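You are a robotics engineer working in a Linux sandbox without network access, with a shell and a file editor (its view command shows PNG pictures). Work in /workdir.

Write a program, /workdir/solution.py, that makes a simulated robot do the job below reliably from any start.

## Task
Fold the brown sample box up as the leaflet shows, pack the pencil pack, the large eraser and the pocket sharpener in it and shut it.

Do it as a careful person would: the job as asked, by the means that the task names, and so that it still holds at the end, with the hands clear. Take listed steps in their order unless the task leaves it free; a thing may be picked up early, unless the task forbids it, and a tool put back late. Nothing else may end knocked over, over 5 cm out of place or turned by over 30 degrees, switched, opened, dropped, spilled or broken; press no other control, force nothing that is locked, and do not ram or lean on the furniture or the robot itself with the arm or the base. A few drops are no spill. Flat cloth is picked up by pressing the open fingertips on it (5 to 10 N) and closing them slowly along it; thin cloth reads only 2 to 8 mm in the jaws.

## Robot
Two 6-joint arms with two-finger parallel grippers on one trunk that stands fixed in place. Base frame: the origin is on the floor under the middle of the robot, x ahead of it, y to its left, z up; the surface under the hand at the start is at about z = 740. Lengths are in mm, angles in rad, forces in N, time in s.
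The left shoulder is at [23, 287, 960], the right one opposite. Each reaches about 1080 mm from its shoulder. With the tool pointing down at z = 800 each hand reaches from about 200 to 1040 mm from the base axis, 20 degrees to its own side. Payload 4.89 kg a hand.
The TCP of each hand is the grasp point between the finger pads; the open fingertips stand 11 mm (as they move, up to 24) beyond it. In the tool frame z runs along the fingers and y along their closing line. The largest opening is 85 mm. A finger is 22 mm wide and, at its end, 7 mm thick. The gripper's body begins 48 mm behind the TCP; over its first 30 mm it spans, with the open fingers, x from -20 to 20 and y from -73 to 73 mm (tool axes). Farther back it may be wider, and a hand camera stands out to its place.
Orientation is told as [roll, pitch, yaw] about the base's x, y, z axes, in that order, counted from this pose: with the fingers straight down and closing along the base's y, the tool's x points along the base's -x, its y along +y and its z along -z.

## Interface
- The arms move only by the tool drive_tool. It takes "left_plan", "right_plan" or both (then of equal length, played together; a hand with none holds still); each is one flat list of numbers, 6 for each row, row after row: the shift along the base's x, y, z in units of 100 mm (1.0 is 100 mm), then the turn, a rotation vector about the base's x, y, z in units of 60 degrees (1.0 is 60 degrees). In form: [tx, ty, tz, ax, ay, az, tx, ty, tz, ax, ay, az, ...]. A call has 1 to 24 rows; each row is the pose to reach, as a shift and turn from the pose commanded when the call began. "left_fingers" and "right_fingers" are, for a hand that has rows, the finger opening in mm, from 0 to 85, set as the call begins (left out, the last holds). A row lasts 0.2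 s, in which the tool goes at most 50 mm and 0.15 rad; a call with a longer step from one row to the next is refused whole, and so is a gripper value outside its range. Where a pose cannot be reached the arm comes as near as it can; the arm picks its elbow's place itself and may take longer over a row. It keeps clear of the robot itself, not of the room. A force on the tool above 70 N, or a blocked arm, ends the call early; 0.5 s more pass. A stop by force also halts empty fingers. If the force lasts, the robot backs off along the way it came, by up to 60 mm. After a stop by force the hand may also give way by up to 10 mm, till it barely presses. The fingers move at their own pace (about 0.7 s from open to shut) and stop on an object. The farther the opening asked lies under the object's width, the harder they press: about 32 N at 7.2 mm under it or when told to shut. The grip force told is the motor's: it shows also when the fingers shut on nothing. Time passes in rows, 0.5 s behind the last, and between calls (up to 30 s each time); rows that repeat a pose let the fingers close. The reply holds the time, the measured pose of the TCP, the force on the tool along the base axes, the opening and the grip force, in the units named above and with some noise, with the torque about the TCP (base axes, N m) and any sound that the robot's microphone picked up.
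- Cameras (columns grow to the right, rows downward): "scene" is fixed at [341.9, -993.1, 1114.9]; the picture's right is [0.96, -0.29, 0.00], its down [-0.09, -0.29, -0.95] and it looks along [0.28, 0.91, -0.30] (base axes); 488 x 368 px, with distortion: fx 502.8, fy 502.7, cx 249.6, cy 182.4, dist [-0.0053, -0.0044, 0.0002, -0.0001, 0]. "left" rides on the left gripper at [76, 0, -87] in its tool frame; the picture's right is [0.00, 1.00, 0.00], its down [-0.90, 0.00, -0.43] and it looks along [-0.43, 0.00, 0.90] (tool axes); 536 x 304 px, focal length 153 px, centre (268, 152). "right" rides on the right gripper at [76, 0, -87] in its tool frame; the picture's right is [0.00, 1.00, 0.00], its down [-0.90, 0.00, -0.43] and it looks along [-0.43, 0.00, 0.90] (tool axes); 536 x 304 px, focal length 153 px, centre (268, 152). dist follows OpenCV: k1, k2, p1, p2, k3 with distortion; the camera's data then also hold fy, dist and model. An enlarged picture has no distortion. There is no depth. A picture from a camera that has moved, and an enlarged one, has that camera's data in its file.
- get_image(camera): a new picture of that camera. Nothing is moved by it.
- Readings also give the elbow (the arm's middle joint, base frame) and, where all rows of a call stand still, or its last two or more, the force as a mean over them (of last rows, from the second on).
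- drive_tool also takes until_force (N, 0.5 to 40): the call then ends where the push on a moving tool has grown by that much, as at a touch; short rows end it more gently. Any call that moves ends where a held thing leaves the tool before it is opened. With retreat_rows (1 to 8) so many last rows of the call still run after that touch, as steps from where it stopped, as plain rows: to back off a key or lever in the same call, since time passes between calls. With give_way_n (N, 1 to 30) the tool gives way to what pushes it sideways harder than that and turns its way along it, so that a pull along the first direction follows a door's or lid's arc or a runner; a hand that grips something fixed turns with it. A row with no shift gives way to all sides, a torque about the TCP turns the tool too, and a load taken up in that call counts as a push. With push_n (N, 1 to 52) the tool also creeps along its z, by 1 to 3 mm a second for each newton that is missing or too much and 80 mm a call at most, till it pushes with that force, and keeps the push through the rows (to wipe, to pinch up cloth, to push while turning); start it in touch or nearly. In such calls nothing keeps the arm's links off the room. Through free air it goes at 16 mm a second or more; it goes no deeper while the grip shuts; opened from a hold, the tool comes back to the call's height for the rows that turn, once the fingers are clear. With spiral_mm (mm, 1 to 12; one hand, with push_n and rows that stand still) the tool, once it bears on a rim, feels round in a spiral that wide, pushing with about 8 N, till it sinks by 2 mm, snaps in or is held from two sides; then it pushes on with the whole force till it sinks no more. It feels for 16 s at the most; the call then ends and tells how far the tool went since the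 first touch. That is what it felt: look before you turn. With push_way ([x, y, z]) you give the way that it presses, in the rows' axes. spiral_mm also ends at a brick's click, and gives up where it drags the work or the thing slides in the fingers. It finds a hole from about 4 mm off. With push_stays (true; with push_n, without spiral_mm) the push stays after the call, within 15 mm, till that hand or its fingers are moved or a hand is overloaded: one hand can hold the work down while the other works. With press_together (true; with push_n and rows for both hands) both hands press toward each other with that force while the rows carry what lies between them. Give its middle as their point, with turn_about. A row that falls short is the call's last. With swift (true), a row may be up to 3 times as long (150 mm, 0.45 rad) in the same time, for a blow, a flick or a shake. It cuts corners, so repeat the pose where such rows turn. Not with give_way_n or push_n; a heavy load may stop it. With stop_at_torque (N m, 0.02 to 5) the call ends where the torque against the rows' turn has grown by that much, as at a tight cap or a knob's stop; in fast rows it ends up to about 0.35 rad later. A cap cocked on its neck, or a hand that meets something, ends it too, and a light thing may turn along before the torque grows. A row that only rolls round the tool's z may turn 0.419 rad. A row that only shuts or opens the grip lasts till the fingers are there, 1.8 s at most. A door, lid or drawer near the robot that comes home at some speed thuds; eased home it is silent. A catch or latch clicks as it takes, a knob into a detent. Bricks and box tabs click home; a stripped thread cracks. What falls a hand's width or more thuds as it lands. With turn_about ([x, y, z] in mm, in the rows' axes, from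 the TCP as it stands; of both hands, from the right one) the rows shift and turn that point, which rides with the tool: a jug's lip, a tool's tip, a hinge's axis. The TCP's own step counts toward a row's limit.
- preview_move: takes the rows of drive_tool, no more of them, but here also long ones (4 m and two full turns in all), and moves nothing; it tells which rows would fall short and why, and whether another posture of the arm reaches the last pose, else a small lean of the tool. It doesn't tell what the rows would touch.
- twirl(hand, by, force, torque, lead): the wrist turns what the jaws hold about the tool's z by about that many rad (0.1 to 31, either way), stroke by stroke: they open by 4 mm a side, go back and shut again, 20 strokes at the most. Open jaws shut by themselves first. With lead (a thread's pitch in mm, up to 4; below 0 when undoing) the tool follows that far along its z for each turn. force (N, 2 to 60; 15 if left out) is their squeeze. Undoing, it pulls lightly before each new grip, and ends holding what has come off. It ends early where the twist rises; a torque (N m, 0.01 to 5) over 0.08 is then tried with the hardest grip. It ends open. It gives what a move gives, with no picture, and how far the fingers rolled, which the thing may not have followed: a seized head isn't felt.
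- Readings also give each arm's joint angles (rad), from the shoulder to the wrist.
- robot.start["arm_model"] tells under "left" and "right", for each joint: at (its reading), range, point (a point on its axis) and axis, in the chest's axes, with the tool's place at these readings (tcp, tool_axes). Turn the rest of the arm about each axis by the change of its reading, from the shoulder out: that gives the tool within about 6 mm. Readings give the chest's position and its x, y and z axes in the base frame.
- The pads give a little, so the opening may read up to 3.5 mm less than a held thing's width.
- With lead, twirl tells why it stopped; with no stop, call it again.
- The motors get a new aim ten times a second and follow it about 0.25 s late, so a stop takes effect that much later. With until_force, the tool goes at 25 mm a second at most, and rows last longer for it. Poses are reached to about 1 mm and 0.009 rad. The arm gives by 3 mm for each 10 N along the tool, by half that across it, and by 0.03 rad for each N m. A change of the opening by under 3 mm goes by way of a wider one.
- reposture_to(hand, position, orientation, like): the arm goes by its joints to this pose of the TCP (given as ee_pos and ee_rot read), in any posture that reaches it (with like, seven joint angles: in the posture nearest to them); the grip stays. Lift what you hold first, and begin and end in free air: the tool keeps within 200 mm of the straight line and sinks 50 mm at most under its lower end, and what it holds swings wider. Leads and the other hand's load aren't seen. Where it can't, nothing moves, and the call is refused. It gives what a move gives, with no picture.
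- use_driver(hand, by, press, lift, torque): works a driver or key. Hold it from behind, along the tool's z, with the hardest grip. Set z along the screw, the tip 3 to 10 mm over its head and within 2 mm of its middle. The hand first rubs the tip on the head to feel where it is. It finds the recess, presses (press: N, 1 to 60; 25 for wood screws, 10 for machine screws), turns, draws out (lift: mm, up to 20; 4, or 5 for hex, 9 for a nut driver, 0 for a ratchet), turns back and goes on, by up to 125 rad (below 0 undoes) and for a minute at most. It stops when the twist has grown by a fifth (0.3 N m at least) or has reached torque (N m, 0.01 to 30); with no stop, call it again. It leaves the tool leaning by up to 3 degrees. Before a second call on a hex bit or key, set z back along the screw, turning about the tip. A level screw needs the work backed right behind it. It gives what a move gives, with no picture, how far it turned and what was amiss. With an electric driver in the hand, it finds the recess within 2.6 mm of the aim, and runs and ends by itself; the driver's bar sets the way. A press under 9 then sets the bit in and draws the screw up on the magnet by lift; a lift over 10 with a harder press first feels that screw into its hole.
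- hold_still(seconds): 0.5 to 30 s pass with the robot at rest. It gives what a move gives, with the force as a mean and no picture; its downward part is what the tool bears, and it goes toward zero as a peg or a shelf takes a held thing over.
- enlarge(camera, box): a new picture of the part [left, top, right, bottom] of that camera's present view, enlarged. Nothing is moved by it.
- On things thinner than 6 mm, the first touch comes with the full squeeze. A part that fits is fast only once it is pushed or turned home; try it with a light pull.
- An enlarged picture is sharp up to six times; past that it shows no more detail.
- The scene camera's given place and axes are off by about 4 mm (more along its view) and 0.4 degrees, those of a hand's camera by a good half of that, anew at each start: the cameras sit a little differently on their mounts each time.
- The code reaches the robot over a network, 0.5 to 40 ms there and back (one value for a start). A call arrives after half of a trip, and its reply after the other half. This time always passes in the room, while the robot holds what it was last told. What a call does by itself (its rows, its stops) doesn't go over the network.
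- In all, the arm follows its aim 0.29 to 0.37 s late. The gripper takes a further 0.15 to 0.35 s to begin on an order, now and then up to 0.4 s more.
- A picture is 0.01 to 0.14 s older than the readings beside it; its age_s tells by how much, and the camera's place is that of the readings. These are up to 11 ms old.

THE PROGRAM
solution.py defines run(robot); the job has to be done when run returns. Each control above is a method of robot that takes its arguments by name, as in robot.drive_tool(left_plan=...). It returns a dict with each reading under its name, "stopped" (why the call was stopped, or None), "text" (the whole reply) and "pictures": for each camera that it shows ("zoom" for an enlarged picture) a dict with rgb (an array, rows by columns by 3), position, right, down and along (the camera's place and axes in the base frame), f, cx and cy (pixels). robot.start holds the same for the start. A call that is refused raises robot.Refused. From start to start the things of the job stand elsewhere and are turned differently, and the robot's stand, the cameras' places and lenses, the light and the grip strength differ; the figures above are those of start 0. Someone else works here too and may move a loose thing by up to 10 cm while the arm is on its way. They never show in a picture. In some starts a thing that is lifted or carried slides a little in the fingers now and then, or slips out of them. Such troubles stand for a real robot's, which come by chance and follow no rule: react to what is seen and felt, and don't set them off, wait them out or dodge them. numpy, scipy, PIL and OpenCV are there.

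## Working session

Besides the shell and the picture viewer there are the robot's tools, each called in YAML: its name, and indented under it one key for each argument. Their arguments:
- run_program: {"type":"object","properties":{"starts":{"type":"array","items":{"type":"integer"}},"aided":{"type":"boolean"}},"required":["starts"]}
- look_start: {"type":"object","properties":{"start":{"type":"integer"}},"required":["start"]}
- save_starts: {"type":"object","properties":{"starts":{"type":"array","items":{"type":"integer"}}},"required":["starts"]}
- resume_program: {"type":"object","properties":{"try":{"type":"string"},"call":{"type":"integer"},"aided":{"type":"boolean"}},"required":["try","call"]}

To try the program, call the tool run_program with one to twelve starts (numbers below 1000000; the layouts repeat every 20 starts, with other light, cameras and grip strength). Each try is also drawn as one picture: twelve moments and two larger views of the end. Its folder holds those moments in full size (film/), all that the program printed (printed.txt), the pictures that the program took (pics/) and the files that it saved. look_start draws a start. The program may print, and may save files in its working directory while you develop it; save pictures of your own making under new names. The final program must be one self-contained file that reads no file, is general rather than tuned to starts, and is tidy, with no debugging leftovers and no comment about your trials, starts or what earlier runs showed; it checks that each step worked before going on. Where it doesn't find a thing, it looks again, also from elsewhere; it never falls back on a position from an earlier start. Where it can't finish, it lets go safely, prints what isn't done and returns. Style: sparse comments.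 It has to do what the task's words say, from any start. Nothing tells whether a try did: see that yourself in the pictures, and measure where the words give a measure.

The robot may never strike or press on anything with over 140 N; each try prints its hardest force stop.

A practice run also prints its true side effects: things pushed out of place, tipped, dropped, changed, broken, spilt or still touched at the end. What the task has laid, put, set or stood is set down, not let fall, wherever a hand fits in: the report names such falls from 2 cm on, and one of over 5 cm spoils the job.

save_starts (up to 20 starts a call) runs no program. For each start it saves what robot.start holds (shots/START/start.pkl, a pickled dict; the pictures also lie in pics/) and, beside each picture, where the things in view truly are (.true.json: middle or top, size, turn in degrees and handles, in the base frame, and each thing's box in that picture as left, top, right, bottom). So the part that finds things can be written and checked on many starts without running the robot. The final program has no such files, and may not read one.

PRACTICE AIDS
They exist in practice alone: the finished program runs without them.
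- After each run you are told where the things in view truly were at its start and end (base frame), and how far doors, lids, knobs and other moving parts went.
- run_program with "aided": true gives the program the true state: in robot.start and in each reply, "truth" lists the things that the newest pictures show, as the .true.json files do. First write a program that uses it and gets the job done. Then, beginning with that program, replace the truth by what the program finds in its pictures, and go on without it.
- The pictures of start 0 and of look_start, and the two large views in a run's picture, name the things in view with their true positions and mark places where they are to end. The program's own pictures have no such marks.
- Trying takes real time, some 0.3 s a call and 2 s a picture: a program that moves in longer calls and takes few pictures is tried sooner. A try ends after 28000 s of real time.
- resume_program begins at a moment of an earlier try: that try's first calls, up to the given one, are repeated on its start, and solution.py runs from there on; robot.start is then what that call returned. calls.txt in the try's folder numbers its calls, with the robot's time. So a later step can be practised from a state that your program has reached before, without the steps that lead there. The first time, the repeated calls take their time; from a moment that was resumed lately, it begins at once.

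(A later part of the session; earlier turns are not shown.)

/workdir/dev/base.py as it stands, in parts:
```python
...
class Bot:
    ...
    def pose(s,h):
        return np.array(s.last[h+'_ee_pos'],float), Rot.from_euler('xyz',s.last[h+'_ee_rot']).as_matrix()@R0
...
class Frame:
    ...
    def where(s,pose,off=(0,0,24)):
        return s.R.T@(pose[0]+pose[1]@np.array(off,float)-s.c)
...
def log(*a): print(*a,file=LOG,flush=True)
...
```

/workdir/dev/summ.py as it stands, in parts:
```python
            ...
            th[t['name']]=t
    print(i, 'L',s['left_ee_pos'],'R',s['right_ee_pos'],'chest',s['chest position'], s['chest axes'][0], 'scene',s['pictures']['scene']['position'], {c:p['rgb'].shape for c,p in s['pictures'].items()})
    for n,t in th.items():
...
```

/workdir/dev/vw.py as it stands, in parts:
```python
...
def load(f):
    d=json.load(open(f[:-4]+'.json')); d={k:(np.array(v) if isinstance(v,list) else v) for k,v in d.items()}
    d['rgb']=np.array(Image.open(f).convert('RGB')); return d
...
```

View /workdir/view/v.png

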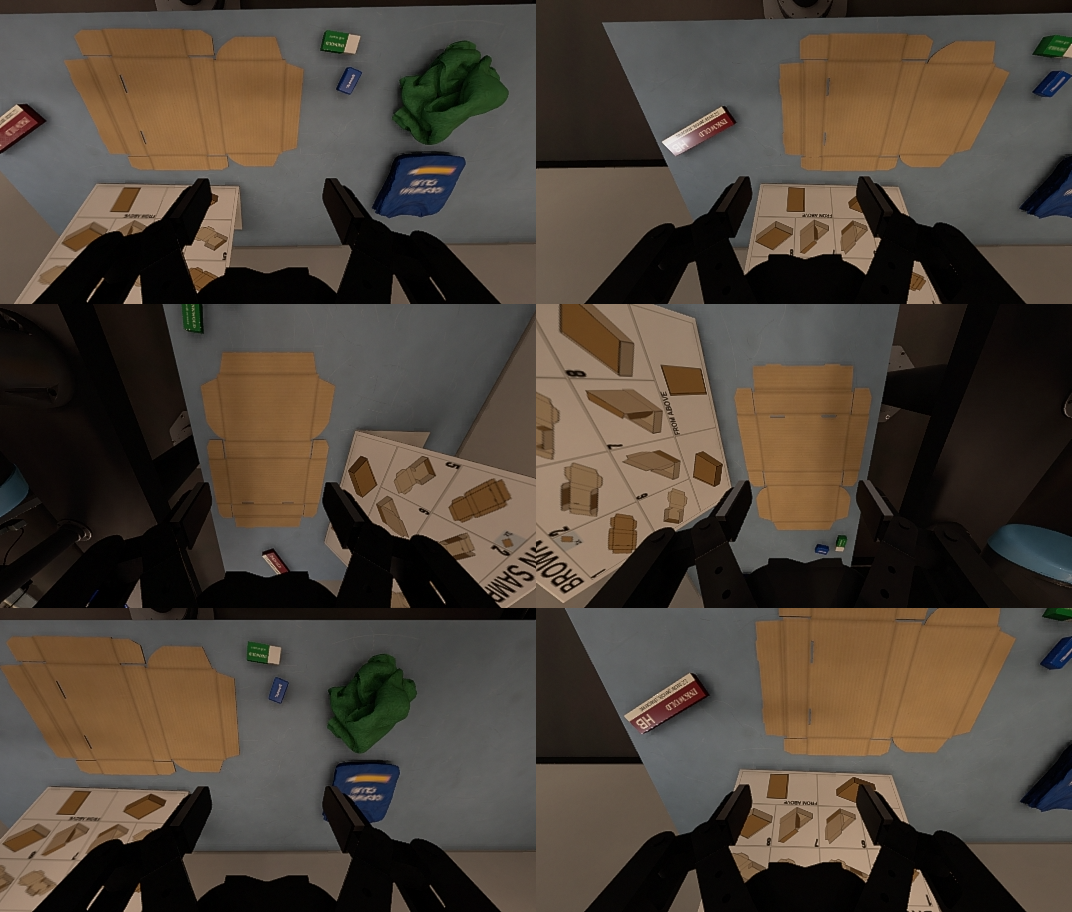

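```bash
cd /workdir; cat > dev/m0.py <<'E'
"""Folds the sample box as its leaflet shows, packs three things in it and shuts it."""
import cv2
import numpy as np
from scipy.optimize import least_squares
from scipy.spatial.transform import Rotation

TABLE = 740.0
CARD = 2.8
LEFT, RIGHT = 'left', 'right'
HANDS = (LEFT, RIGHT)
UP = np.array([0.0, 0.0, 1.0])
LEVEL = np.eye(3)
TOOL_DOWN = np.diag([-1.0, 1.0, -1.0])


class Stuck(Exception):
    pass


# ---------------------------------------------------------------- geometry

def vec(*parts):
    return np.array(parts, float)


def cos_sin(degrees):
    return np.cos(np.radians(degrees)), np.sin(np.radians(degrees))


def turn(axis, degrees=None):
    """Rotation about a unit axis, or by a rotation vector if no angle is given."""
    scale = 1.0 if degrees is None else np.radians(degrees)
    return Rotation.from_rotvec(np.asarray(axis, float) * scale).as_matrix()


def rot_x(degrees):
    return turn((1, 0, 0), degrees)


def rot_y(degrees):
    return turn((0, 1, 0), degrees)


def rot_z(degrees):
    return turn((0, 0, 1), degrees)


def rotation_vector(matrix):
    return Rotation.from_matrix(matrix).as_rotvec()


def wrap(degrees, period=360):
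    return (degrees + period / 2) % period - period / 2


class Frame:
    """A place on the table. The box's has x along its length and y toward the lid."""

    def __init__(self, x, y, yaw):
        self.x, self.y, self.yaw = x, y, yaw
        self.origin = vec(x, y, TABLE)
        self.axes = rot_z(yaw)

    def to_base(self, points):
        return self.origin + np.asarray(points, float) @ self.axes.T

    def from_base(self, points):
        return (np.asarray(points, float) - self.origin) @ self.axes

    def tip(self, point, tilt=LEVEL, corner=(0, 0)):
        """Tool pose that puts the shut fingers' tip, or a corner of it, at the point."""
        tool = self.axes @ tilt @ TOOL_DOWN
        return self.to_base(point) - tool @ vec(*corner, 24), tool

    def tip_of(self, pose, corner=(0, 0)):
        return self.from_base(pose[0] + pose[1] @ vec(*corner, 24))


# ---------------------------------------------------------------- the card

SIDE_X, SIDE_Y, SIDE_WIDTH = 114.0, 78.3, 47.3
WALL_Y, WALL, RIM, INNER = 81.6, 48.0, 6.9, 44.5
LID, LID_X, FLAP = 153.0, 109.5, 39.1
LID_Y = WALL_Y + WALL
FLAP_Y = LID_Y + LID
INNER_Y = -(WALL_Y + WALL + RIM)


def strip(y0, x0, y1, x1=None):
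    x1 = x0 if x1 is None else x1
    return [(-x0, y0), (x0, y0), (x1, y1), (-x1, y1)]


def card_panels():
    """name: (parent, a point on the crease, the way out from it, convex outline when flat)"""
    panels = {
        'floor': (None, (0, 0), (0, 1), strip(-WALL_Y, SIDE_X, WALL_Y)),
        'front': ('floor', (0, -WALL_Y), (0, -1), strip(-WALL_Y, 115, -LID_Y)),
        'rim': ('front', (0, -LID_Y), (0, -1), strip(-LID_Y, 110.5, INNER_Y)),
        'inner': ('rim', (0, INNER_Y), (0, -1), strip(INNER_Y, 110.5, -181, 107.7)),
        'back': ('floor', (0, WALL_Y), (0, 1), strip(WALL_Y, 113.5, LID_Y)),
        'lid': ('back', (0, LID_Y), (0, 1), strip(LID_Y, LID_X, FLAP_Y)),
        'flap': ('lid', (0, FLAP_Y), (0, 1), strip(FLAP_Y, 104.5, FLAP_Y + FLAP, 92.5))}
    for sx in (-1, 1):
        side = [(SIDE_X, -SIDE_Y), (161.4, -SIDE_Y), (161.4, SIDE_Y), (SIDE_X, SIDE_Y)]
        wing = [(LID_X, 136), (118, 137.3), (125, 142), (132.5, 150), (140.5, 163),
                (148.7, 179.5), (148.7, 260), (LID_X, 275)]
        tab = [(45, -181), (80, -181), (78, -184), (47, -184)]
        parts = [(('side', sx), 'floor', (SIDE_X, 0), (1, 0), side),
                 (('wing', sx), 'lid', (LID_X, 0), (1, 0), wing),
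                 (('tab', sx), 'inner', (0, -181), (0, -1), tab)]
        for sy, cut, end in ((-1, 117.5, 136.7), (1, 113.5, 133)):
            ear = [(116.8, SIDE_Y), (159.3, SIDE_Y), (159.3, cut), (149.4, end), (116.8, end)]
            parts.append((('ear', sx, sy), ('side', sx), (0, sy * SIDE_Y), (0, sy),
                          [(x, sy * y) for x, y in ear]))
        for name, parent, crease, out, outline in parts:
            panels[name] = (parent, (sx * crease[0], crease[1]), (sx * out[0], out[1]),
                            [(sx * x, y) for x, y in outline])
    return panels


PANELS = card_panels()
SLABS = [np.array([(x, y, z) for z in (0, CARD) for x, y in panel[3]]) for panel in PANELS.values()]
SLAB_STARTS = np.cumsum([0] + [len(slab) for slab in SLABS])


def card_corners(folds):
    """All panels' corners in the box's frame. folds['floor'] tips the tray onto its back."""
    placed, corners = {None: (LEVEL, np.zeros(3))}, []
    for (name, (parent, crease, out, _)), slab in zip(PANELS.items(), SLABS):
        axes, shift = placed[parent]
        angle = folds.get(name, 0)
        if angle:
            if parent is None:
                crease, out = (0, WALL_Y), (0, -1)
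            fold, pivot = turn((out[1], -out[0], 0), angle), vec(*crease, CARD / 2)
            axes, shift = axes @ fold, shift + axes @ (pivot - fold @ pivot)
        placed[name] = axes, shift
        corners.append(slab @ axes.T + shift)
    return np.vstack(corners)


def slabs_of(corners):
    return np.split(corners, SLAB_STARTS[1:-1])

E
cat > dev/m1.py <<'E'

# ---------------------------------------------------------------- seeing the box

MOUNT_SPREAD = vec(2.0, 2.0, 3.0, 0.004, 0.004, 0.004)


class View:
    """A picture with its camera. `mount` corrects the camera's told place and axes."""

    def __init__(self, picture, camera, mount=np.zeros(6)):
        self.camera, self.mount = camera, mount
        self.told_place = np.array(picture['position'], float)
        self.told_axes = np.array([picture[k] for k in ('right', 'down', 'along')], float).T
        self.focus, self.centre = picture['f'], vec(picture['cx'], picture['cy'])
        self.rgb = cv2.GaussianBlur(np.asarray(picture['rgb'], np.float32), (0, 0), 0.7)
        self.shape = self.rgb.shape[:2]
        red, green, blue = np.moveaxis(self.rgb + 4, 2, 0)
        self.warmth, self.redness = np.log(red / blue), np.log(red / green)
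        self.card = ((self.warmth > 0.40) & (self.redness > 0.10) & (red > 40)
                     & (self.redness < 0.62 * self.warmth + 0.03))
        self.brown = red - blue
        self.clear = np.ones(self.shape, bool)

    def place(self):
        return self.told_place + self.told_axes @ self.mount[:3]

    def project(self, points, mount=None):
        """Pixels and depths of points in the base frame."""
        mount = self.mount if mount is None else mount
        local = ((points - self.told_place) @ self.told_axes - mount[:3]) @ turn(mount[3:])
        depth = np.maximum(local[..., 2:], 5.0)
        return self.centre - 0.5 + self.focus * local[..., :2] / depth, local[..., 2]

    def on_plane(self, pixels, height):
        rays = np.c_[(np.asarray(pixels, float) + 0.5 - self.centre) / self.focus, np.ones(len(pixels))]
        rays = rays @ (self.told_axes @ turn(self.mount[3:])).T
        return self.place() + rays * ((TABLE + height - self.place()[2]) / np.minimum(rays[:, 2:], -1e-3))

    def paint(self, solids):
        mask = np.zeros(self.shape, np.uint8)
        for solid in solids:
            pixels, depth = self.project(solid)
            if depth.max() > 5:
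                hull = cv2.convexHull(np.round(np.clip(pixels, -3e4, 3e4) * 16).astype(np.int32))
                cv2.fillConvexPoly(mask, hull, 1, shift=4)
        return mask > 0

    def hide(self, solids):
        self.clear &= ~self.paint(solids)

    def sample(self, image, pixels):
        grid = pixels.astype(np.float32)
        return cv2.remap(image.astype(np.float32), grid[..., 0], grid[..., 1], cv2.INTER_LINEAR)


def hand_solids(pose, opening, own):
    """Convex pieces that cover a gripper and, unless it carries the camera, its wrist."""
    gap = opening / 2
    if own:
        levels = [(27, 13, gap + 9), (16, 13, gap + 14), (-12, 14, gap + 17), (-50, 24, 75), (-70, 40, 75)]
    else:
        levels = [(29, 17, gap + 14), (-10, 19, gap + 20), (-50, 28, 74), (-80, 48, 74),
                  (-90, 105, 74), (-150, 105, 74), (-170, 70, 70), (-380, 130, 130)]
    rings = [[(sx * x, sy * y, z) for sx in (-1, 1) for sy in (-1, 1)] for z, x, y in levels]
    return [pose[0] + np.array(a + b, float) @ pose[1].T for a, b in zip(rings, rings[1:])]


def search_box(views, folds):
    """Rough place of the box, by matching its plan to the card seen anywhere on the table."""
    cell, radius = 5.0, 80
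    xs, ys = np.arange(-100, 1350, cell), np.arange(-1050, 1050, cell)
    grid = np.stack([*np.meshgrid(xs, ys), np.full((len(ys), len(xs)), TABLE + CARD)], -1)
    votes = np.zeros(grid.shape[:2], np.float32)
    for view in views:
        pixels, depth = view.project(grid)
        votes += view.sample((2.0 * view.card - 1) * view.clear, pixels) * (depth > 50)
    votes = np.clip(votes, -1, 1)
    corners, best = card_corners(folds), (-np.inf, None)
    for yaw in range(-90, 91, 3):
        plan = np.zeros((2 * radius + 1,) * 2, np.uint8)
        for slab in slabs_of((corners @ rot_z(yaw).T)[:, :2] / cell + radius):
            cv2.fillConvexPoly(plan, cv2.convexHull(np.round(slab).astype(np.int32)), 1)
        pattern = 2.0 * plan - cv2.dilate(plan, np.ones((11, 11)))
        score = cv2.matchTemplate(votes, pattern.astype(np.float32), cv2.TM_CCORR) / np.abs(pattern).sum()
        _, top, _, (i, j) = cv2.minMaxLoc(score)
        if top > best[0]:
            best = top, Frame(xs[i + radius], ys[j + radius], yaw)
    return best[1] if best[0] > 0.3 else None


def outline_points(view, corners):
    """Points on the card's expected silhouette: two corner numbers, a share, pixel and normal."""
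    pixels, depth = view.project(corners)
    rows = []
    for start, end in zip(SLAB_STARTS, SLAB_STARTS[1:]):
        if depth[start:end].min() < 20:
            continue
        hull = start + cv2.convexHull(pixels[start:end].astype(np.float32), returnPoints=False).ravel()
        for a, b in zip(hull, np.roll(hull, -1)):
            along = pixels[b] - pixels[a]
            length, count = np.linalg.norm(along), int(np.linalg.norm(corners[b] - corners[a]) / 5)
            if length > 5:
                rows += [(a, b, share, along[1] / length, -along[0] / length)
                         for share in (np.arange(count) + 1) / (count + 1)]
    rows = np.array(rows).reshape(-1, 5)
    a, b, share, normal = rows[:, 0].astype(int), rows[:, 1].astype(int), rows[:, 2:3], rows[:, 3:]
    at, _ = view.project(corners[a] * (1 - share) + corners[b] * share)
    if len(rows):
        probes = at[:, None] + normal[:, None] * vec(-4, 0, 2, 5)[:, None]
        keep = view.sample(view.paint(slabs_of(corners)), probes)[:, 2:].max(1) < 0.3
        keep &= view.sample(view.clear, probes).min(1) > 0.99
        return a[keep], b[keep], share[keep], at[keep], normal[keep]
    return a, b, share, at, normal


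def edge_offsets(view, at, normal, reach):
    """How far along each normal the card really ends, in pixels; nan where no edge shows."""
    steps = np.arange(-reach - 3, reach + 3.1, 0.5)
    probes = at[:, None] + normal[:, None] * steps[:, None]
    card, brown = view.sample(view.card, probes) > 0.5, view.sample(view.brown, probes)
    clear = view.sample(view.clear, probes) > 0.99
    offsets = np.full(len(at), np.nan)
    for n in range(len(at)):
        ends = [k for k in np.flatnonzero(card[n, :-1] & ~card[n, 1:])
                if 6 <= k < len(steps) - 7 and card[n, k - 3:k].all()
                and not card[n, k + 1:k + 5].any() and clear[n, k + 6]]
        if ends:
            k = min(ends, key=lambda k: abs(steps[k]))
            fall = np.maximum(-np.diff(brown[n, k - 5:k + 6]), 0) ** 2
            offsets[n] = fall @ (steps[k - 5:k + 5] + 0.25) / max(fall.sum(), 1e-6)
    return offsets


def fit_box(views, frame, folds, loose=(), calibrate=()):
    """Fits the box's place, the loose folds and the named cameras' mounts to the card's edges.

    Returns the place, the folds and the share of the expected outline that was found."""
    spread = np.r_[30, 30, 10, [6.0] * len(loose), np.tile(MOUNT_SPREAD, len(calibrate))]
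    guess = np.r_[frame.x, frame.y, frame.yaw, [folds[name] for name in loose], np.zeros(6 * len(calibrate))]

    def unpack(values):
        mounts = dict(zip(calibrate, values[3 + len(loose):].reshape(-1, 6)))
        return Frame(*values[:3]), {**folds, **dict(zip(loose, values[3:]))}, mounts

    def misses(values, edges, scale):
        place, angles, mounts = unpack(values)
        corners, errors = place.to_base(card_corners(angles)), []
        for view, a, b, share, found, normal in edges:
            at, _ = view.project(corners[a] * (1 - share) + corners[b] * share, mounts.get(view.camera))
            errors.append(((at - found) * normal).sum(1))
        errors = np.concatenate(errors) / scale
        return np.r_[np.sign(errors) * np.sqrt(np.log1p(errors ** 2)), (values - guess) / spread]

    values = guess
    for reach, scale in ((16, 4.0), (8, 1.5), (4, 0.8)):
        place, angles, mounts = unpack(values)
        corners, edges, expected = place.to_base(card_corners(angles)), [], 0
        for view in views:
            view.mount = mounts.get(view.camera, view.mount)
            a, b, share, at, normal = outline_points(view, corners)
            if len(a):
                offsets = edge_offsets(view, at, normal, reach)
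                seen = np.isfinite(offsets)
                found = at + normal * offsets[:, None]
                edges.append((view, a[seen], b[seen], share[seen], found[seen], normal[seen]))
                expected += len(a)
        count = sum(len(edge[1]) for edge in edges)
        if count < 25:
            return frame, folds, 0.0
        values = least_squares(misses, values, args=(edges, scale), x_scale=spread, max_nfev=25).x
    place, angles, mounts = unpack(values)
    for view in views:
        view.mount = mounts.get(view.camera, view.mount)
    return place, angles, (np.abs(misses(values, edges, scale)[:count]) < 1.4).sum() / expected


def fold_seen(view, frame, folds, name, angles):
    """Those of the angles that agree with the silhouette about as well as the best one."""
    wrong = []
    for angle in angles:
        shape = view.paint(slabs_of(frame.to_base(card_corners({**folds, name: angle}))))
        wrong.append(((shape != view.card) & view.clear).sum())
    wrong = np.array(wrong) - min(wrong)
    return [angle for angle, count in zip(angles, wrong) if count <= max(0.1 * wrong.max(), 30)]

E
cat > dev/t1.py <<'E'
import pickle,glob,time,json
exec(open('dev/m0.py').read()+open('dev/m1.py').read())
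from PIL import Image
def toolpose(p):
    C=np.array([p[k] for k in ('right','down','along')]).T
    K=np.array([[0,1,0],[-0.9025,0,-0.4307],[-0.4307,0,0.9025]]).T
    R=C@K.T; return np.array(p['position'])-R@vec(76,0,-87),R
def mk(p,h,w=85):
    v=View(p,h)
    if h!='scene': v.hide(hand_solids(toolpose(p),w,True))
    return v
# precise truth from all part centres
TR={}
for n in range(20):
    d={}
    for f in glob.glob(f'shots/{n}/pics/*.true.json'):
        j=json.load(open(f)); j=j if isinstance(j,list) else j.get('things',j)
        for t in j:
            if t['name'].startswith('brown') and 'centre' in t: d[t['name']]=t
    TR[n]=d
names=sorted({k for d in TR.values() for k in d})
FR={n:Frame(*d['brown sample box']['centre'][:2],d['brown sample box']['yaw']) for n,d in TR.items()}
for it in range(4):
    loc={k:np.mean([FR[n].from_base(d[k]['centre']) for n,d in TR.items() if k in d],0) for k in names}
    for n,d in TR.items():
        FR[n]=Frame(*least_squares(lambda v:np.concatenate([(Frame(*v).to_base(loc[k])-d[k]['centre'])[:2] for k in d]),[FR[n].x,FR[n].y,FR[n].yaw]).x)
def err(F,n): return np.round(np.r_[FR[n].from_base(F.origin)[:2],F.yaw-FR[n].yaw],2).tolist()
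if __name__=='__main__':
    print({d['brown sample box']['foot_top_z'][0] for d in TR.values()})
    for n in range(20):
        s=pickle.load(open(f'shots/{n}/start.pkl','rb')); t=time.time()
        V=[mk(p,h) for h,p in s['pictures'].items()]
        F=search_box(V,{}); F2,_,q=fit_box(V,F,{}); out=[n,err(F,n),err(F2,n),round(q,2),round(time.time()-t,1)]
        f=glob.glob(f'runs/039_start{n}/looks.pkl')
        if f:
            o,_=pickle.load(open(f[0],'rb')); V=[mk(x[2],x[1]) for x in o[:4]]
            F3,_,q=fit_box(V,F2,{},calibrate=HANDS); out+=['|',err(F3,n),round(q,2)]
            for h in HANDS:
                V=[mk(x[2],x[1]) for x in o[:4] if x[1]==h]; out.append(err(fit_box(V,F2,{},calibrate=(h,))[0],n))
        print(*out)
E
python3 dev/t1.py
```

```text
{740.0}
0 [-2.86, -3.57, -1.16] [-1.3, -0.24, -0.39] 0.97 0.5 | [0.14, -0.4, -0.33] 0.96 [0.96, 0.18, -0.12] [-0.19, -1.09, -0.19]
1 [-0.56, 1.22, 0.08] [0.54, 0.75, 0.41] 0.96 0.5 | [-0.09, -1.18, 0.18] 0.99 [-0.87, 0.34, 0.01] [0.02, -2.34, 0.16]
2 [-3.64, 0.61, -0.48] [-2.21, 1.39, -0.01] 0.98 0.5 | [-0.64, 0.01, -0.04] 0.98 [0.73, 1.11, 0.3] [-1.79, -0.75, 0.52]
3 [1.13, -1.73, 0.95] [3.96, -2.12, 0.25] 0.75 0.5 | [-0.06, -0.43, -0.14] 1.0 [0.53, 0.15, 0.01] [-0.25, -0.97, -0.08]
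4 [-0.02, -0.05, 0.06] [1.12, -1.86, -0.04] 0.99 0.5 | [-0.38, -1.22, -0.1] 1.0 [0.01, 0.14, -0.0] [-0.78, -2.08, 0.1]
5 [-6.53, 0.56, -1.13] [-3.76, 0.56, -0.02] 0.86 0.5
6 [5.49, -1.38, 1.02] [1.22, 0.39, 0.05] 0.63 0.5 | [0.3, -0.94, -0.1] 1.0 [0.53, 0.02, -0.03] [-0.21, -2.12, 0.16]
7 [-0.07, 2.53, 0.87] [0.12, 0.25, 0.14] 0.76 0.5 | [0.4, -0.63, 0.15] 1.0 [-0.15, -0.42, 0.02] [0.97, -1.09, -0.16]
8 [1.41, 3.85, 1.07] [0.31, 1.03, 0.07] 0.84 0.5 | [0.3, -1.23, -0.06] 1.0 [-0.61, 0.04, -0.27] [0.62, -2.73, -0.23]
9 [-4.76, 0.15, -0.52] [-1.31, -4.49, 0.06] 0.87 0.5 | [-0.31, -0.34, -0.05] 1.0 [-0.64, 0.64, -0.13] [-0.65, -1.48, 0.23]
10 [-3.25, -0.29, -0.72] [-3.31, -2.04, -0.1] 1.0 0.5
11 [-7.25, 9.24, -1.27] [-4.55, 4.86, -0.51] 0.77 0.5
12 [-5.01, 6.39, -0.64] [-0.23, 3.49, 0.17] 0.86 0.5
13 [-5.93, -5.05, 0.3] [-0.83, -0.71, -0.09] 0.58 0.5
14 [-4.87, 0.97, 1.33] [-3.07, 2.8, -0.04] 0.93 0.5
15 [-2.26, 5.73, 0.1] [-4.17, 0.77, -0.09] 0.78 0.5 | [-0.85, -0.17, -0.17] 1.0 [-0.85, 0.19, -0.17] [-1.23, -0.49, 0.01]
16 [-6.59, -1.91, -1.79] [-3.21, -0.58, -0.15] 0.86 0.6
17 [-1.98, -0.88, -1.46] [0.47, 0.6, -0.25] 0.8 0.6
18 [1.54, 0.86, 0.53] [0.18, 0.82, 0.03] 0.58 0.5
19 [7.02, 3.65, 0.77] [5.23, 1.41, -0.1] 0.79 0.5
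```

```bash
cd /workdir; cat > dev/t2.py <<'E'
import sys; sys.path.insert(0,'dev')
from t1 import *
import collections
acc=collections.defaultdict(list); M=[]
names=list(PANELS)
for f in sorted(glob.glob('runs/039_start*/looks.pkl')):
    n=int(f.split('start')[1].split('/')[0]); o,_=pickle.load(open(f,'rb')); V=[mk(x[2],x[1]) for x in o[:4]]
    F,_,q=fit_box(V,FR[n],{},calibrate=HANDS); M.append(np.r_[V[0].mount,V[1].mount]/np.tile(MOUNT_SPREAD,2))
    C0=card_corners({}); C=F.to_base(C0)
    for i,v in enumerate(V):
        a,b,sh,at,nr=outline_points(v,C); off=edge_offsets(v,at,nr,3)
        P=C[a]*(1-sh)+C[b]*sh
        mm=np.linalg.norm(v.on_plane(at+nr*np.nan_to_num(off)[:,None],1.4)-v.on_plane(at,1.4),axis=1)*np.sign(off)
        for aa,bb,m in zip(a,b,mm):
            if np.isfinite(m):
                k=np.searchsorted(SLAB_STARTS,aa,'right')-1
                e=tuple(sorted([tuple(C0[aa][:2].round().tolist()),tuple(C0[bb][:2].round().tolist())]))
                acc[(str(names[k]),e,'top' if C0[aa][2]>1 else 'BOT')].append(m)
for k in sorted(acc):
    if len(acc[k])>60: print(k,len(acc[k]),round(np.median(acc[k]),2),round(np.std(acc[k]),2))
print(np.mean(M,0).round(2),np.std(M,0).round(2))
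E
python3 dev/t2.py
```

```text
("('ear', -1, -1)", ((-159.0, -118.0), (-159.0, -78.0)), 'top') 200 0.05 0.6
("('ear', -1, -1)", ((-159.0, -118.0), (-149.0, -137.0)), 'top') 116 0.12 0.64
("('ear', -1, -1)", ((-149.0, -137.0), (-117.0, -137.0)), 'top') 114 0.45 0.8
("('ear', -1, 1)", ((-159.0, 78.0), (-159.0, 114.0)), 'top') 197 0.02 0.42
("('ear', -1, 1)", ((-159.0, 114.0), (-149.0, 133.0)), 'top') 116 0.24 0.48
("('ear', -1, 1)", ((-149.0, 133.0), (-117.0, 133.0)), 'BOT') 65 0.58 0.72
("('ear', 1, -1)", ((117.0, -137.0), (149.0, -137.0)), 'top') 85 -0.03 0.52
("('ear', 1, -1)", ((149.0, -137.0), (159.0, -118.0)), 'top') 80 -0.33 0.22
("('ear', 1, -1)", ((159.0, -118.0), (159.0, -78.0)), 'top') 140 -0.26 0.36
("('ear', 1, 1)", ((149.0, 133.0), (159.0, 114.0)), 'top') 80 0.08 0.38
("('ear', 1, 1)", ((159.0, 78.0), (159.0, 114.0)), 'top') 84 -0.24 0.5
("('side', -1)", ((-161.0, -78.0), (-161.0, 78.0)), 'top') 901 -0.26 0.62
("('side', 1)", ((161.0, -78.0), (161.0, 78.0)), 'top') 472 -0.39 0.39
("('tab', -1)", ((-78.0, -184.0), (-47.0, -184.0)), 'top') 180 0.17 0.47
("('tab', 1)", ((47.0, -184.0), (78.0, -184.0)), 'top') 180 0.06 0.57
("('wing', -1)", ((-149.0, 180.0), (-149.0, 260.0)), 'top') 479 0.21 0.48
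("('wing', -1)", ((-149.0, 260.0), (-110.0, 275.0)), 'top') 234 0.61 0.65
("('wing', 1)", ((110.0, 275.0), (149.0, 260.0)), 'top') 191 0.35 0.47
("('wing', 1)", ((149.0, 180.0), (149.0, 260.0)), 'top') 320 -0.05 0.52
('flap', ((-104.0, 283.0), (-92.0, 322.0)), 'top') 240 -0.01 0.37
('flap', ((-92.0, 322.0), (92.0, 322.0)), 'top') 1101 0.15 0.61
('flap', ((92.0, 322.0), (104.0, 283.0)), 'top') 240 -0.11 0.44
('inner', ((-110.0, -136.0), (-108.0, -181.0)), 'top') 220 0.15 0.5
('inner', ((-108.0, -181.0), (108.0, -181.0)), 'top') 1084 0.38 1.21
('inner', ((108.0, -181.0), (110.0, -136.0)), 'top') 240 0.01 0.6
[-0.01  0.13  0.81  0.25 -0.1   0.42  0.24 -0.06  0.52  0.05 -0.09  0.11] [0.57 0.59 0.95 0.27 0.45 0.69 0.59 0.59 0.87 0.4  0.76 0.89]
```

```bash
cd /workdir; python3 - <<'E'
import pickle,numpy as np,cv2,glob,sys
sys.path.insert(0,'dev')
from t1 import *
rows=[]
for f in sorted(glob.glob('runs/039_start*/looks.pkl')):
    o,T=pickle.load(open(f,'rb')); T={t['name']:t for t in T}; r=[]
    for i,n in ((4,'large eraser'),(6,'pocket sharpener'),(5,'pencil pack'),(7,'pencil pack')):
        v=View(o[i][2],'x'); c,_=v.project(np.array(T[n]['centre'])); w=70 if i in(4,6) else 130
        im=cv2.getRectSubPix(o[i][2]['rgb'],(2*w,2*w),(float(c[0]),float(c[1]))); r.append(cv2.resize(im,(140,140)))
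    rows.append(np.hstack(r))
Image.fromarray(np.hstack([np.vstack(rows[:5]),np.vstack(rows[5:])])).save('view/v.png')
E
```

```text
(no output)
```

View /workdir/view/v.png

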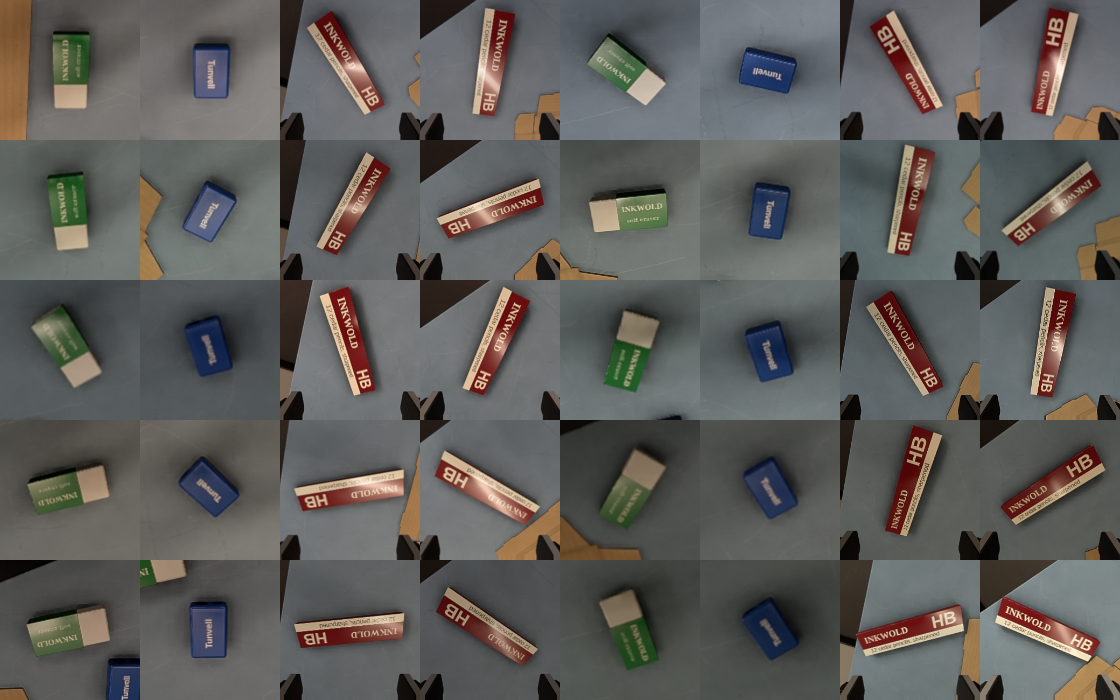

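```bash
cd /workdir; cat > dev/m2.py <<'E'

# ---------------------------------------------------------------- seeing the things

THINGS = {'pencil pack': ('red', (195, 47, 17)),
          'eraser': ('green', (68, 31, 17)),
          'sharpener': ('blue', (48, 32, 18))}


class Block:
    """One of the things as a cuboid: its place, its size as it lies and its underside's height."""

    def __init__(self, x, y, yaw, size, base=0.0):
        self.frame, self.size, self.base = Frame(x, y, yaw), size, base

    def corners(self, margin=0.0):
        length, width, height = self.size
        return self.frame.to_base([(sx * (length / 2 + margin), sy * (width / 2 + margin), self.base + z)
                                   for sx in (-1, 1) for sy in (-1, 1) for z in (0, height)])

    def distance(self, other):
        return np.linalg.norm(self.frame.origin - other.frame.origin)


def colour_masks(view):
    light = view.rgb.sum(2)
    tint = np.dstack([view.redness, view.redness - view.warmth])
    plain = view.clear & ~view.card & (light > 150) & (np.abs(tint).max(2) < 0.25)
    red, blue = np.moveaxis(tint - (np.median(tint[plain], 0) if plain.sum() > 500 else 0), 2, 0)
    lit = light > 45
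    return {'red': lit & (red > 0.45) & (blue > -0.45 * red) & ~view.card,
            'green': lit & (red < -0.17) & (blue < -0.12),
            'blue': lit & (red < -0.2) & (blue > 0.33)}, plain


def fit_block(view, masks, plain, colour, start):
    """Moves the block over the pixels that look like the thing. Returns it with a quality."""
    inside, around = view.paint([start.corners(15)]), view.paint([start.corners(70)])
    ground = plain & around & ~inside
    light = view.rgb.sum(2)
    if ground.sum() > 0.15 * (around & ~inside).sum():
        level, warmth = np.median(light[ground]), np.median(view.warmth[ground])
        pale = (light > 1.3 * level) | (view.warmth > warmth + 0.16)
    else:
        level, pale = np.median(light[around]), np.ones(view.shape, bool)
    score = np.where(light < 0.45 * level, 0.0, np.where(pale & ~view.card, 0.6, -1.0))
    for name, mask in masks.items():
        score[mask] = 1.0 if name == colour else -1.0
    score *= view.clear

    def placed(values):
        return Block(*values, start.size, start.base)

    def cover(values):
        return score[view.paint([placed(values).corners()])].sum()

    values = max((vec(start.frame.x, start.frame.y, yaw) for yaw in range(0, 180, 15)), key=cover)
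    best = cover(values)
    for step in (8, 4, 2, 1, 0.5):
        for _ in range(12):
            moves = np.vstack([rot_z(values[2]).T, -rot_z(values[2]).T]) * step
            trial = max(values + moves, key=cover)
            if cover(trial) <= best:
                break
            values, best = trial, cover(trial)
    block = placed(values)
    inside = view.paint([block.corners()])
    ring = view.paint([block.corners(14)]) & ~view.paint([block.corners(4)]) & view.clear
    pixels, _ = view.project(block.corners())
    whole = cv2.contourArea(cv2.convexHull(pixels.astype(np.float32)))
    shown = (inside & view.clear).sum()
    if shown < max(0.5 * whole, 25) or not ring.any():
        return block, 0.0
    return block, best / shown - 2 * masks[colour][ring].mean()


def find_block(view, name, near, within, base_at=lambda x, y: 0.0, tumbled=False):
    """The best match for the named thing within a distance of a place, or None."""
    colour, (length, width, height) = THINGS[name]
    sizes = [(length, width, height)] + [(length, height, width)] * tumbled
    masks, plain = colour_masks(view)
    blobs = cv2.morphologyEx((masks[colour] & view.clear).astype(np.uint8), cv2.MORPH_CLOSE, np.ones((5, 5)))
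    best = 0.5, None
    for outline in cv2.findContours(blobs, cv2.RETR_EXTERNAL, cv2.CHAIN_APPROX_NONE)[0]:
        pixels = outline[:, 0]
        base = 0.0
        for _ in range(2):
            plan = view.on_plane(pixels, base + height)[:, :2].astype(np.float32)
            (x, y), sides, _ = cv2.minAreaRect(plan)
            base = base_at(x, y)
        if (len(pixels) < 8 or np.hypot(x - near[0], y - near[1]) > within
                or not 0.06 * length * width < sides[0] * sides[1] < 3 * length * width):
            continue
        for size in sizes:
            block, quality = fit_block(view, masks, plain, colour, Block(x, y, 0, size, base))
            if quality > best[0]:
                best = quality + 0.05, block
    return best[1]

E
cat > dev/t3.py <<'E'
import sys; sys.path.insert(0,'dev')
from t1 import *
exec(open('dev/m2.py').read())
FULL={'pencil pack':'pencil pack','eraser':'large eraser','sharpener':'pocket sharpener'}
def e(b,t):
    if b is None: return '--'
    d=Frame(*t['centre'][:2],t['yaw']).from_base(b.frame.origin); return f"({d[0]:.1f},{d[1]:.1f},{wrap(b.frame.yaw-t['yaw'],180):.0f})"
for n in range(20):
    s=pickle.load(open(f'shots/{n}/start.pkl','rb')); T={}
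    for f in glob.glob(f'shots/{n}/pics/*.true.json'):
        j=json.load(open(f)); j=j if isinstance(j,list) else j.get('things',j); T.update({t['name']:t for t in j})
    V=[mk(p,h) for h,p in s['pictures'].items()]; out=[n]; t0=time.time()
    f=glob.glob(f'runs/039_start{n}/looks.pkl')
    if f:
        o,_=pickle.load(open(f[0],'rb')); V=[mk(x[2],x[1]) for x in o]; fit_box(V[:4],FR[n],{},calibrate=HANDS)
        for v in V[4:]: v.mount=V[0 if v.camera==LEFT else 1].mount
        for k,idx in (('pencil pack',(1,5,7)),('eraser',(0,4)),('sharpener',(0,6))):
            out+=[k[0]]+[e(find_block(V[i],k,FR[n].origin,800,tumbled=True),T[FULL[k]]) for i in idx]
    else:
        for k in THINGS: out+=[k[0]]+[e(find_block(v,k,FR[n].origin,800),T[FULL[k]]) if FULL[k] in T else '?' for v in V]
    L=T.get('leaflet')
    if L:
        LF=Frame(*L['centre'][:2],L['yaw']); out.append('| leaflet')
        for k in FULL.values():
            if k in T: out.append(int(np.linalg.norm(np.maximum(np.abs(LF.from_base(T[k]['centre'])[:2])-vec(210,96),0))))
    print(*out,round(time.time()-t0,1))
E
python3 dev/t3.py
```

```text
0 p -- (0.7,0.2,0) (0.9,0.1,0) e -- (-0.9,1.0,-2) s -- -- 1.6
1 p (1.4,-0.2,0) (0.8,-0.2,0) (0.5,-0.2,0) e -- (-1.6,0.4,-0) s -- -- 1.9
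2 p (-1.9,0.7,-0) (-0.9,-0.2,-0) (-1.4,0.4,-1) e -- (-0.1,-0.1,1) s -- -- 1.4
3 p (1.1,-0.0,-1) (-0.4,-0.1,-0) (-6.0,3.9,-1) e (-0.7,1.0,-1) (-0.1,-1.1,-0) s -- -- | leaflet 211 422 387 2.2
4 p -- (1.3,-0.6,0) (1.6,-0.5,0) e -- (-1.8,0.1,-0) s -- -- 1.5
5 p (7.8,4.6,-0) (1.3,1.6,0) -- e (3.3,1.5,4) (-1.3,-7.0,-4) (-1.4,-3.8,3) s -- (202.2,252.1,52) -- 0.7
6 p -- (0.4,-1.8,-0) (0.2,-0.2,0) e (-0.3,-1.8,2) (-1.0,-0.5,-2) s -- -- 1.3
7 p (1.7,-1.3,0) (1.5,-0.4,0) (0.7,0.2,0) e -- (-0.4,-0.8,0) s -- -- 1.8
8 p -- -- -- e (1.0,1.0,0) (0.5,1.2,2) s -- -- 1.5
9 p (0.3,-0.9,0) (0.7,-0.9,0) (0.8,-0.6,0) e (-1.6,-5.9,0) (-0.2,-0.3,-0) s -- (-0.0,-1.8,2) 1.6
10 p (-1.9,3.1,0) (-1.6,-3.0,0) (-0.9,-0.3,0) e (-1.1,7.9,19) (0.1,-4.7,16) -- s -- -- -- 0.6
11 p -- (4.4,5.2,1) -- e (3.6,-3.2,-4) (3.7,-6.5,-2) -- s -- -- -- 0.9
12 p (-0.6,9.8,1) -- (2.3,6.5,1) e (-8.3,-7.5,-4) (-5.1,-0.4,-6) -- s (7.9,5.9,-12) -- -- 0.8
13 p -- (0.8,0.9,0) (-3.3,1.5,-1) e -- -- -- s -- -- -- 0.7
14 p (4.6,3.8,0) -- (4.3,9.2,1) e (2.0,-0.8,4) (6.7,-3.0,-4) -- s -- -- -- 0.8
15 p (-1.1,1.2,1) (-0.8,1.4,0) (-1.2,0.6,0) e -- (0.9,0.7,-2) s -- (0.7,-1.0,-2) 1.8
16 p (1.6,-4.1,-0) (-3.9,1.1,-0) (4.3,-0.8,0) e (-1.4,6.5,3) (-3.6,-1.9,-1) -- s -- -- -- 0.7
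17 p (1.4,8.4,1) (2.1,1.5,0) (0.4,-2.5,1) e (-11.0,-7.6,-0) -- (1.7,-0.6,-0) s -- -- -- 0.8
18 p (-24.8,2.3,-0) -- (-1.6,-1.4,0) e (-8.3,-27.2,4) (8.2,-0.1,-2) (-0.7,-3.2,1) s (286.2,-293.0,-76) (-528.2,9.6,39) -- 1.0
19 p -- -- -- e -- (-1.5,-5.9,2) -- s -- -- -- 0.6
```

```bash
cd /workdir; cat > dev/t4.py <<'E'
import sys; sys.path.insert(0,'dev')
from t1 import *
exec(open('dev/m2.py').read())
rows=[]
for n,i,k in ((0,6,'pocket sharpener'),(2,6,'pocket sharpener'),(8,6,'pocket sharpener'),(8,5,'pencil pack'),(0,0,'large eraser'),(1,0,'large eraser'),(4,1,'pencil pack'),(0,0,'pocket sharpener')):
    o,T=pickle.load(open(f'runs/039_start{n}/looks.pkl','rb')); T={t['name']:t for t in T}
    v=mk(o[i][2],o[i][1]); m,plain=colour_masks(v)
    c,_=v.project(np.array(T[k]['centre'])); w=(70 if i in(4,6) else 130) if i>3 else 35
    M=np.dstack([m['red'],m['green'],m['blue']]).astype(np.uint8)*255; M[v.card]=(200,150,0); M[plain&(M.sum(2)==0)]=90
    cut=lambda a:cv2.resize(cv2.getRectSubPix(a,(2*w,2*w),(float(c[0]),float(c[1]))),(140,140),interpolation=cv2.INTER_NEAREST)
    rows.append(np.vstack([cut(o[i][2]['rgb']),cut(M)])); print(n,k,v.rgb[int(c[1])-4,int(c[0])-4].round(),np.median(v.rgb[plain],0).round(), c.round())
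Image.fromarray(np.hstack(rows)).save('view/v.png')
for n in range(20):
    for f in glob.glob(f'runs/039_start{n}/looks.pkl'):
        o,T=pickle.load(open(f,'rb')); T={t['name']:t for x in o for t in x[3]}; L=T['leaflet']; LF=Frame(*L['centre'][:2],L['yaw'])
        print(n,L['size'],FR[n].from_base(L['centre']).round(),[int(np.linalg.norm(np.maximum(np.abs(LF.from_base(T[k]['centre'])[:2])-vec(210,96),0))) for k in ('pencil pack','large eraser','pocket sharpener')])
E
python3 dev/t4.py
```

```text
0 pocket sharpener [ 96.  94. 118.] [111. 108. 106.] [269. 194.]
2 pocket sharpener [167. 146. 134.] [103. 101.  95.] [268. 195.]
8 pocket sharpener [129. 116. 110.] [81. 83. 80.] [268. 194.]
8 pencil pack [90. 22. 18.] [88. 89. 85.] [268. 184.]
0 large eraser [136. 146. 111.] [118. 116. 114.] [320.  97.]
1 large eraser [ 93. 101.  95.] [104. 111. 110.] [294. 202.]
4 pencil pack [90. 16. 17.] [105. 103. 107.] [200.  11.]
0 pocket sharpener [28. 42. 77.] [118. 116. 114.] [365.  28.]
0 [420.0, 193.0, 265.0] [233. 343. 133.] [362, 126, 212]Traceback (most recent call last):
  File "/workdir/dev/t4.py", line 15, in <module>
    o,T=pickle.load(open(f,'rb')); T={t['name']:t for x in o for t in x[3]}; L=T['leaflet']; LF=Frame(*L['centre'][:2],L['yaw'])
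                                                                               ~^^^^^^^^^^^
KeyError: 'leaflet'
```

View /workdir/view/v.png

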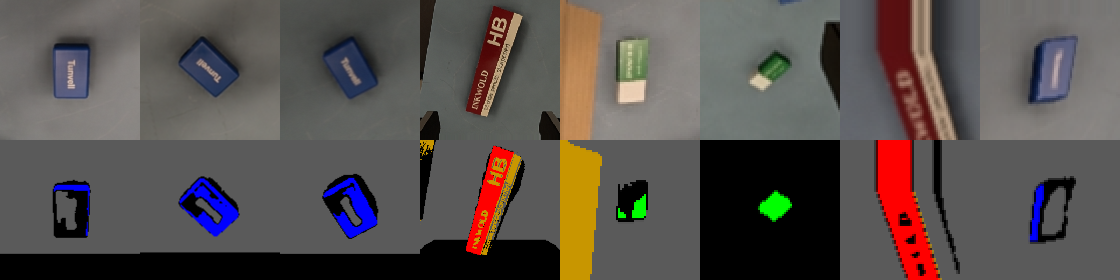

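```bash
cd /workdir; cat > dev/t4.py <<'E'
import sys; sys.path.insert(0,'dev')
from t1 import *
exec(open('dev/m2.py').read())
np.set_printoptions(precision=2,suppress=True,linewidth=200)
for f in sorted(glob.glob(f'runs/039_start*/looks.pkl')):
    n=int(f.split('start')[1].split('/')[0])
    o,T=pickle.load(open(f,'rb')); T={t['name']:t for t in T}; out=[n]
    for i in (0,1,3):
        v=mk(o[i][2],o[i][1]); m,plain=colour_masks(v); tw=np.percentile(v.warmth[plain],25); tr=np.percentile(v.redness[plain],25)
        c=cv2.erode(v.paint(slabs_of(FR[n].to_base(card_corners({})))).astype(np.uint8),np.ones((5,5)))>0; c&=v.clear
        out+=['t',np.r_[tw,tr],'c',np.percentile(v.warmth[c],[2,50,98])-tw,round(float(np.median(v.redness[c])-tr),2)]
    print(*out); out=['   ']
    for i,k in ((4,'large eraser'),(6,'pocket sharpener'),(5,'pencil pack')):
        v=mk(o[i][2],o[i][1]); m,plain=colour_masks(v); tw=np.percentile(v.warmth[plain],25); tr=np.percentile(v.redness[plain],25)
        c=v.paint([Block(*T[k]['centre'][:2],T[k]['yaw'],T[k]['size']).corners(-3)])
        out+=[k[:3],'w',np.percentile(v.warmth[c],[15,50,85])-tw,'r',np.percentile(v.redness[c],[15,50,85])-tr]
    out+=['tab',np.percentile(v.warmth[plain],[1,90])-tw,np.percentile(v.redness[plain],[1,90])-tr]
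    print(*out)
E
python3 dev/t4.py
```

```text
0 t [0.02 0.01] c [0.67 0.76 0.81] 0.32 t [-0.02 -0.02] c [0.69 0.77 0.82] 0.33 t [-0.07 -0.03] c [0.71 0.82 0.87] 0.34
    lar w [0.13 0.23 0.29] r [-0.52 -0.14  0.13] poc w [-0.46 -0.32 -0.18] r [-0.11 -0.03  0.03] pen w [0.36 0.53 1.49] r [0.16 0.36 1.37] tab [-0.02  0.38] [-0.01  0.19]
1 t [-0.09 -0.08] c [0.69 0.81 0.85] 0.33 t [-0.05 -0.04] c [0.7  0.82 0.87] 0.34 t [-0.02 -0.03] c [0.67 0.78 0.81] 0.32
    lar w [0.05 0.23 0.32] r [-0.72 -0.27  0.16] poc w [-0.52 -0.3  -0.2 ] r [-0.12 -0.02  0.03] pen w [0.37 0.58 1.35] r [0.17 0.4  1.18] tab [-0.02  0.41] [-0.02  0.21]
15 t [-0.08 -0.06] c [0.73 0.83 0.88] 0.35 t [-0.01 -0.02] c [0.7  0.83 0.88] 0.35 t [-0.03 -0.02] c [0.7  0.86 0.91] 0.36
    lar w [0.22 0.27 0.33] r [-0.32  0.01  0.18] poc w [-1.27 -1.08 -0.26] r [-0.58 -0.45 -0.02] pen w [0.38 0.65 1.68] r [0.18 0.45 1.61] tab [-0.02  0.37] [-0.01  0.19]
2 t [ 0.02 -0.  ] c [0.72 0.8  0.88] 0.33 t [-0.04 -0.03] c [0.74 0.81 0.88] 0.33 t [-0.   -0.01] c [0.64 0.76 0.81] 0.31
    lar w [0.2  0.26 0.32] r [-0.28 -0.02  0.16] poc w [-0.82 -0.66 -0.36] r [-0.33 -0.21 -0.07] pen w [0.33 0.42 0.97] r [0.15 0.25 0.79] tab [-0.02  0.37] [-0.01  0.19]
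3 t [-0.   -0.01] c [0.72 0.81 0.88] 0.33 t [-0.01 -0.02] c [0.72 0.83 0.91] 0.34 t [ 0.   -0.01] c [0.69 0.81 0.93] 0.33
    lar w [0.25 0.27 0.32] r [-0.12  0.03  0.16] poc w [-0.6  -0.44 -0.27] r [-0.16 -0.08  0.01] pen w [0.36 0.55 1.51] r [0.16 0.37 1.38] tab [-0.03  0.35] [-0.02  0.18]
4 t [-0.16 -0.08] c [0.65 0.75 0.79] 0.32 t [-0.07 -0.03] c [0.68 0.77 0.81] 0.33 t [-0.04 -0.02] c [0.6  0.75 0.77] 0.32
    lar w [0.15 0.25 0.31] r [-0.33 -0.02  0.15] poc w [-1.11 -0.92 -0.41] r [-0.53 -0.39 -0.1 ] pen w [0.39 0.8  1.7 ] r [0.18 0.6  1.66] tab [-0.02  0.35] [-0.01  0.18]
6 t [-0.04 -0.06] c [0.68 0.8  0.85] 0.33 t [-0.11 -0.11] c [0.67 0.81 0.86] 0.34 t [-0.12 -0.12] c [0.7  0.82 0.91] 0.35
    lar w [0.22 0.26 0.32] r [-0.17 -0.03  0.16] poc w [-0.98 -0.79 -0.39] r [-0.44 -0.31 -0.08] pen w [0.42 0.71 1.36] r [0.2  0.53 1.21] tab [-0.03  0.37] [-0.02  0.18]
7 t [-0.1  -0.09] c [0.72 0.79 0.84] 0.34 t [-0.09 -0.08] c [0.75 0.81 0.86] 0.34 t [-0.09 -0.08] c [0.72 0.82 0.89] 0.35
    lar w [0.02 0.32 0.37] r [-0.79 -0.07  0.19] poc w [-1.24 -1.01 -0.42] r [-0.56 -0.43 -0.09] pen w [0.4  1.22 1.89] r [0.19 1.06 1.85] tab [-0.02  0.36] [-0.01  0.18]
8 t [-0.01 -0.03] c [0.74 0.85 0.94] 0.35 t [ 0.03 -0.03] c [0.78 0.88 0.98] 0.36 t [ 0.03 -0.03] c [0.76 0.86 0.97] 0.36
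    lar w [0.26 0.31 0.35] r [-0.2   0.    0.18] poc w [-0.85 -0.69 -0.35] r [-0.32 -0.22 -0.04] pen w [0.39 0.88 1.77] r [0.19 0.63 1.64] tab [-0.02  0.38] [-0.01  0.19]
9 t [-0.03 -0.06] c [0.72 0.79 0.84] 0.33 t [-0.06 -0.07] c [0.59 0.78 0.83] 0.33 t [-0.06 -0.07] c [0.62 0.77 0.81] 0.32
    lar w [0.14 0.31 0.35] r [-0.63 -0.11  0.18] poc w [-1.22 -1.08 -0.59] r [-0.57 -0.47 -0.14] pen w [0.33 0.75 1.51] r [0.16 0.61 1.46] tab [-0.02  0.39] [-0.01  0.21]
```

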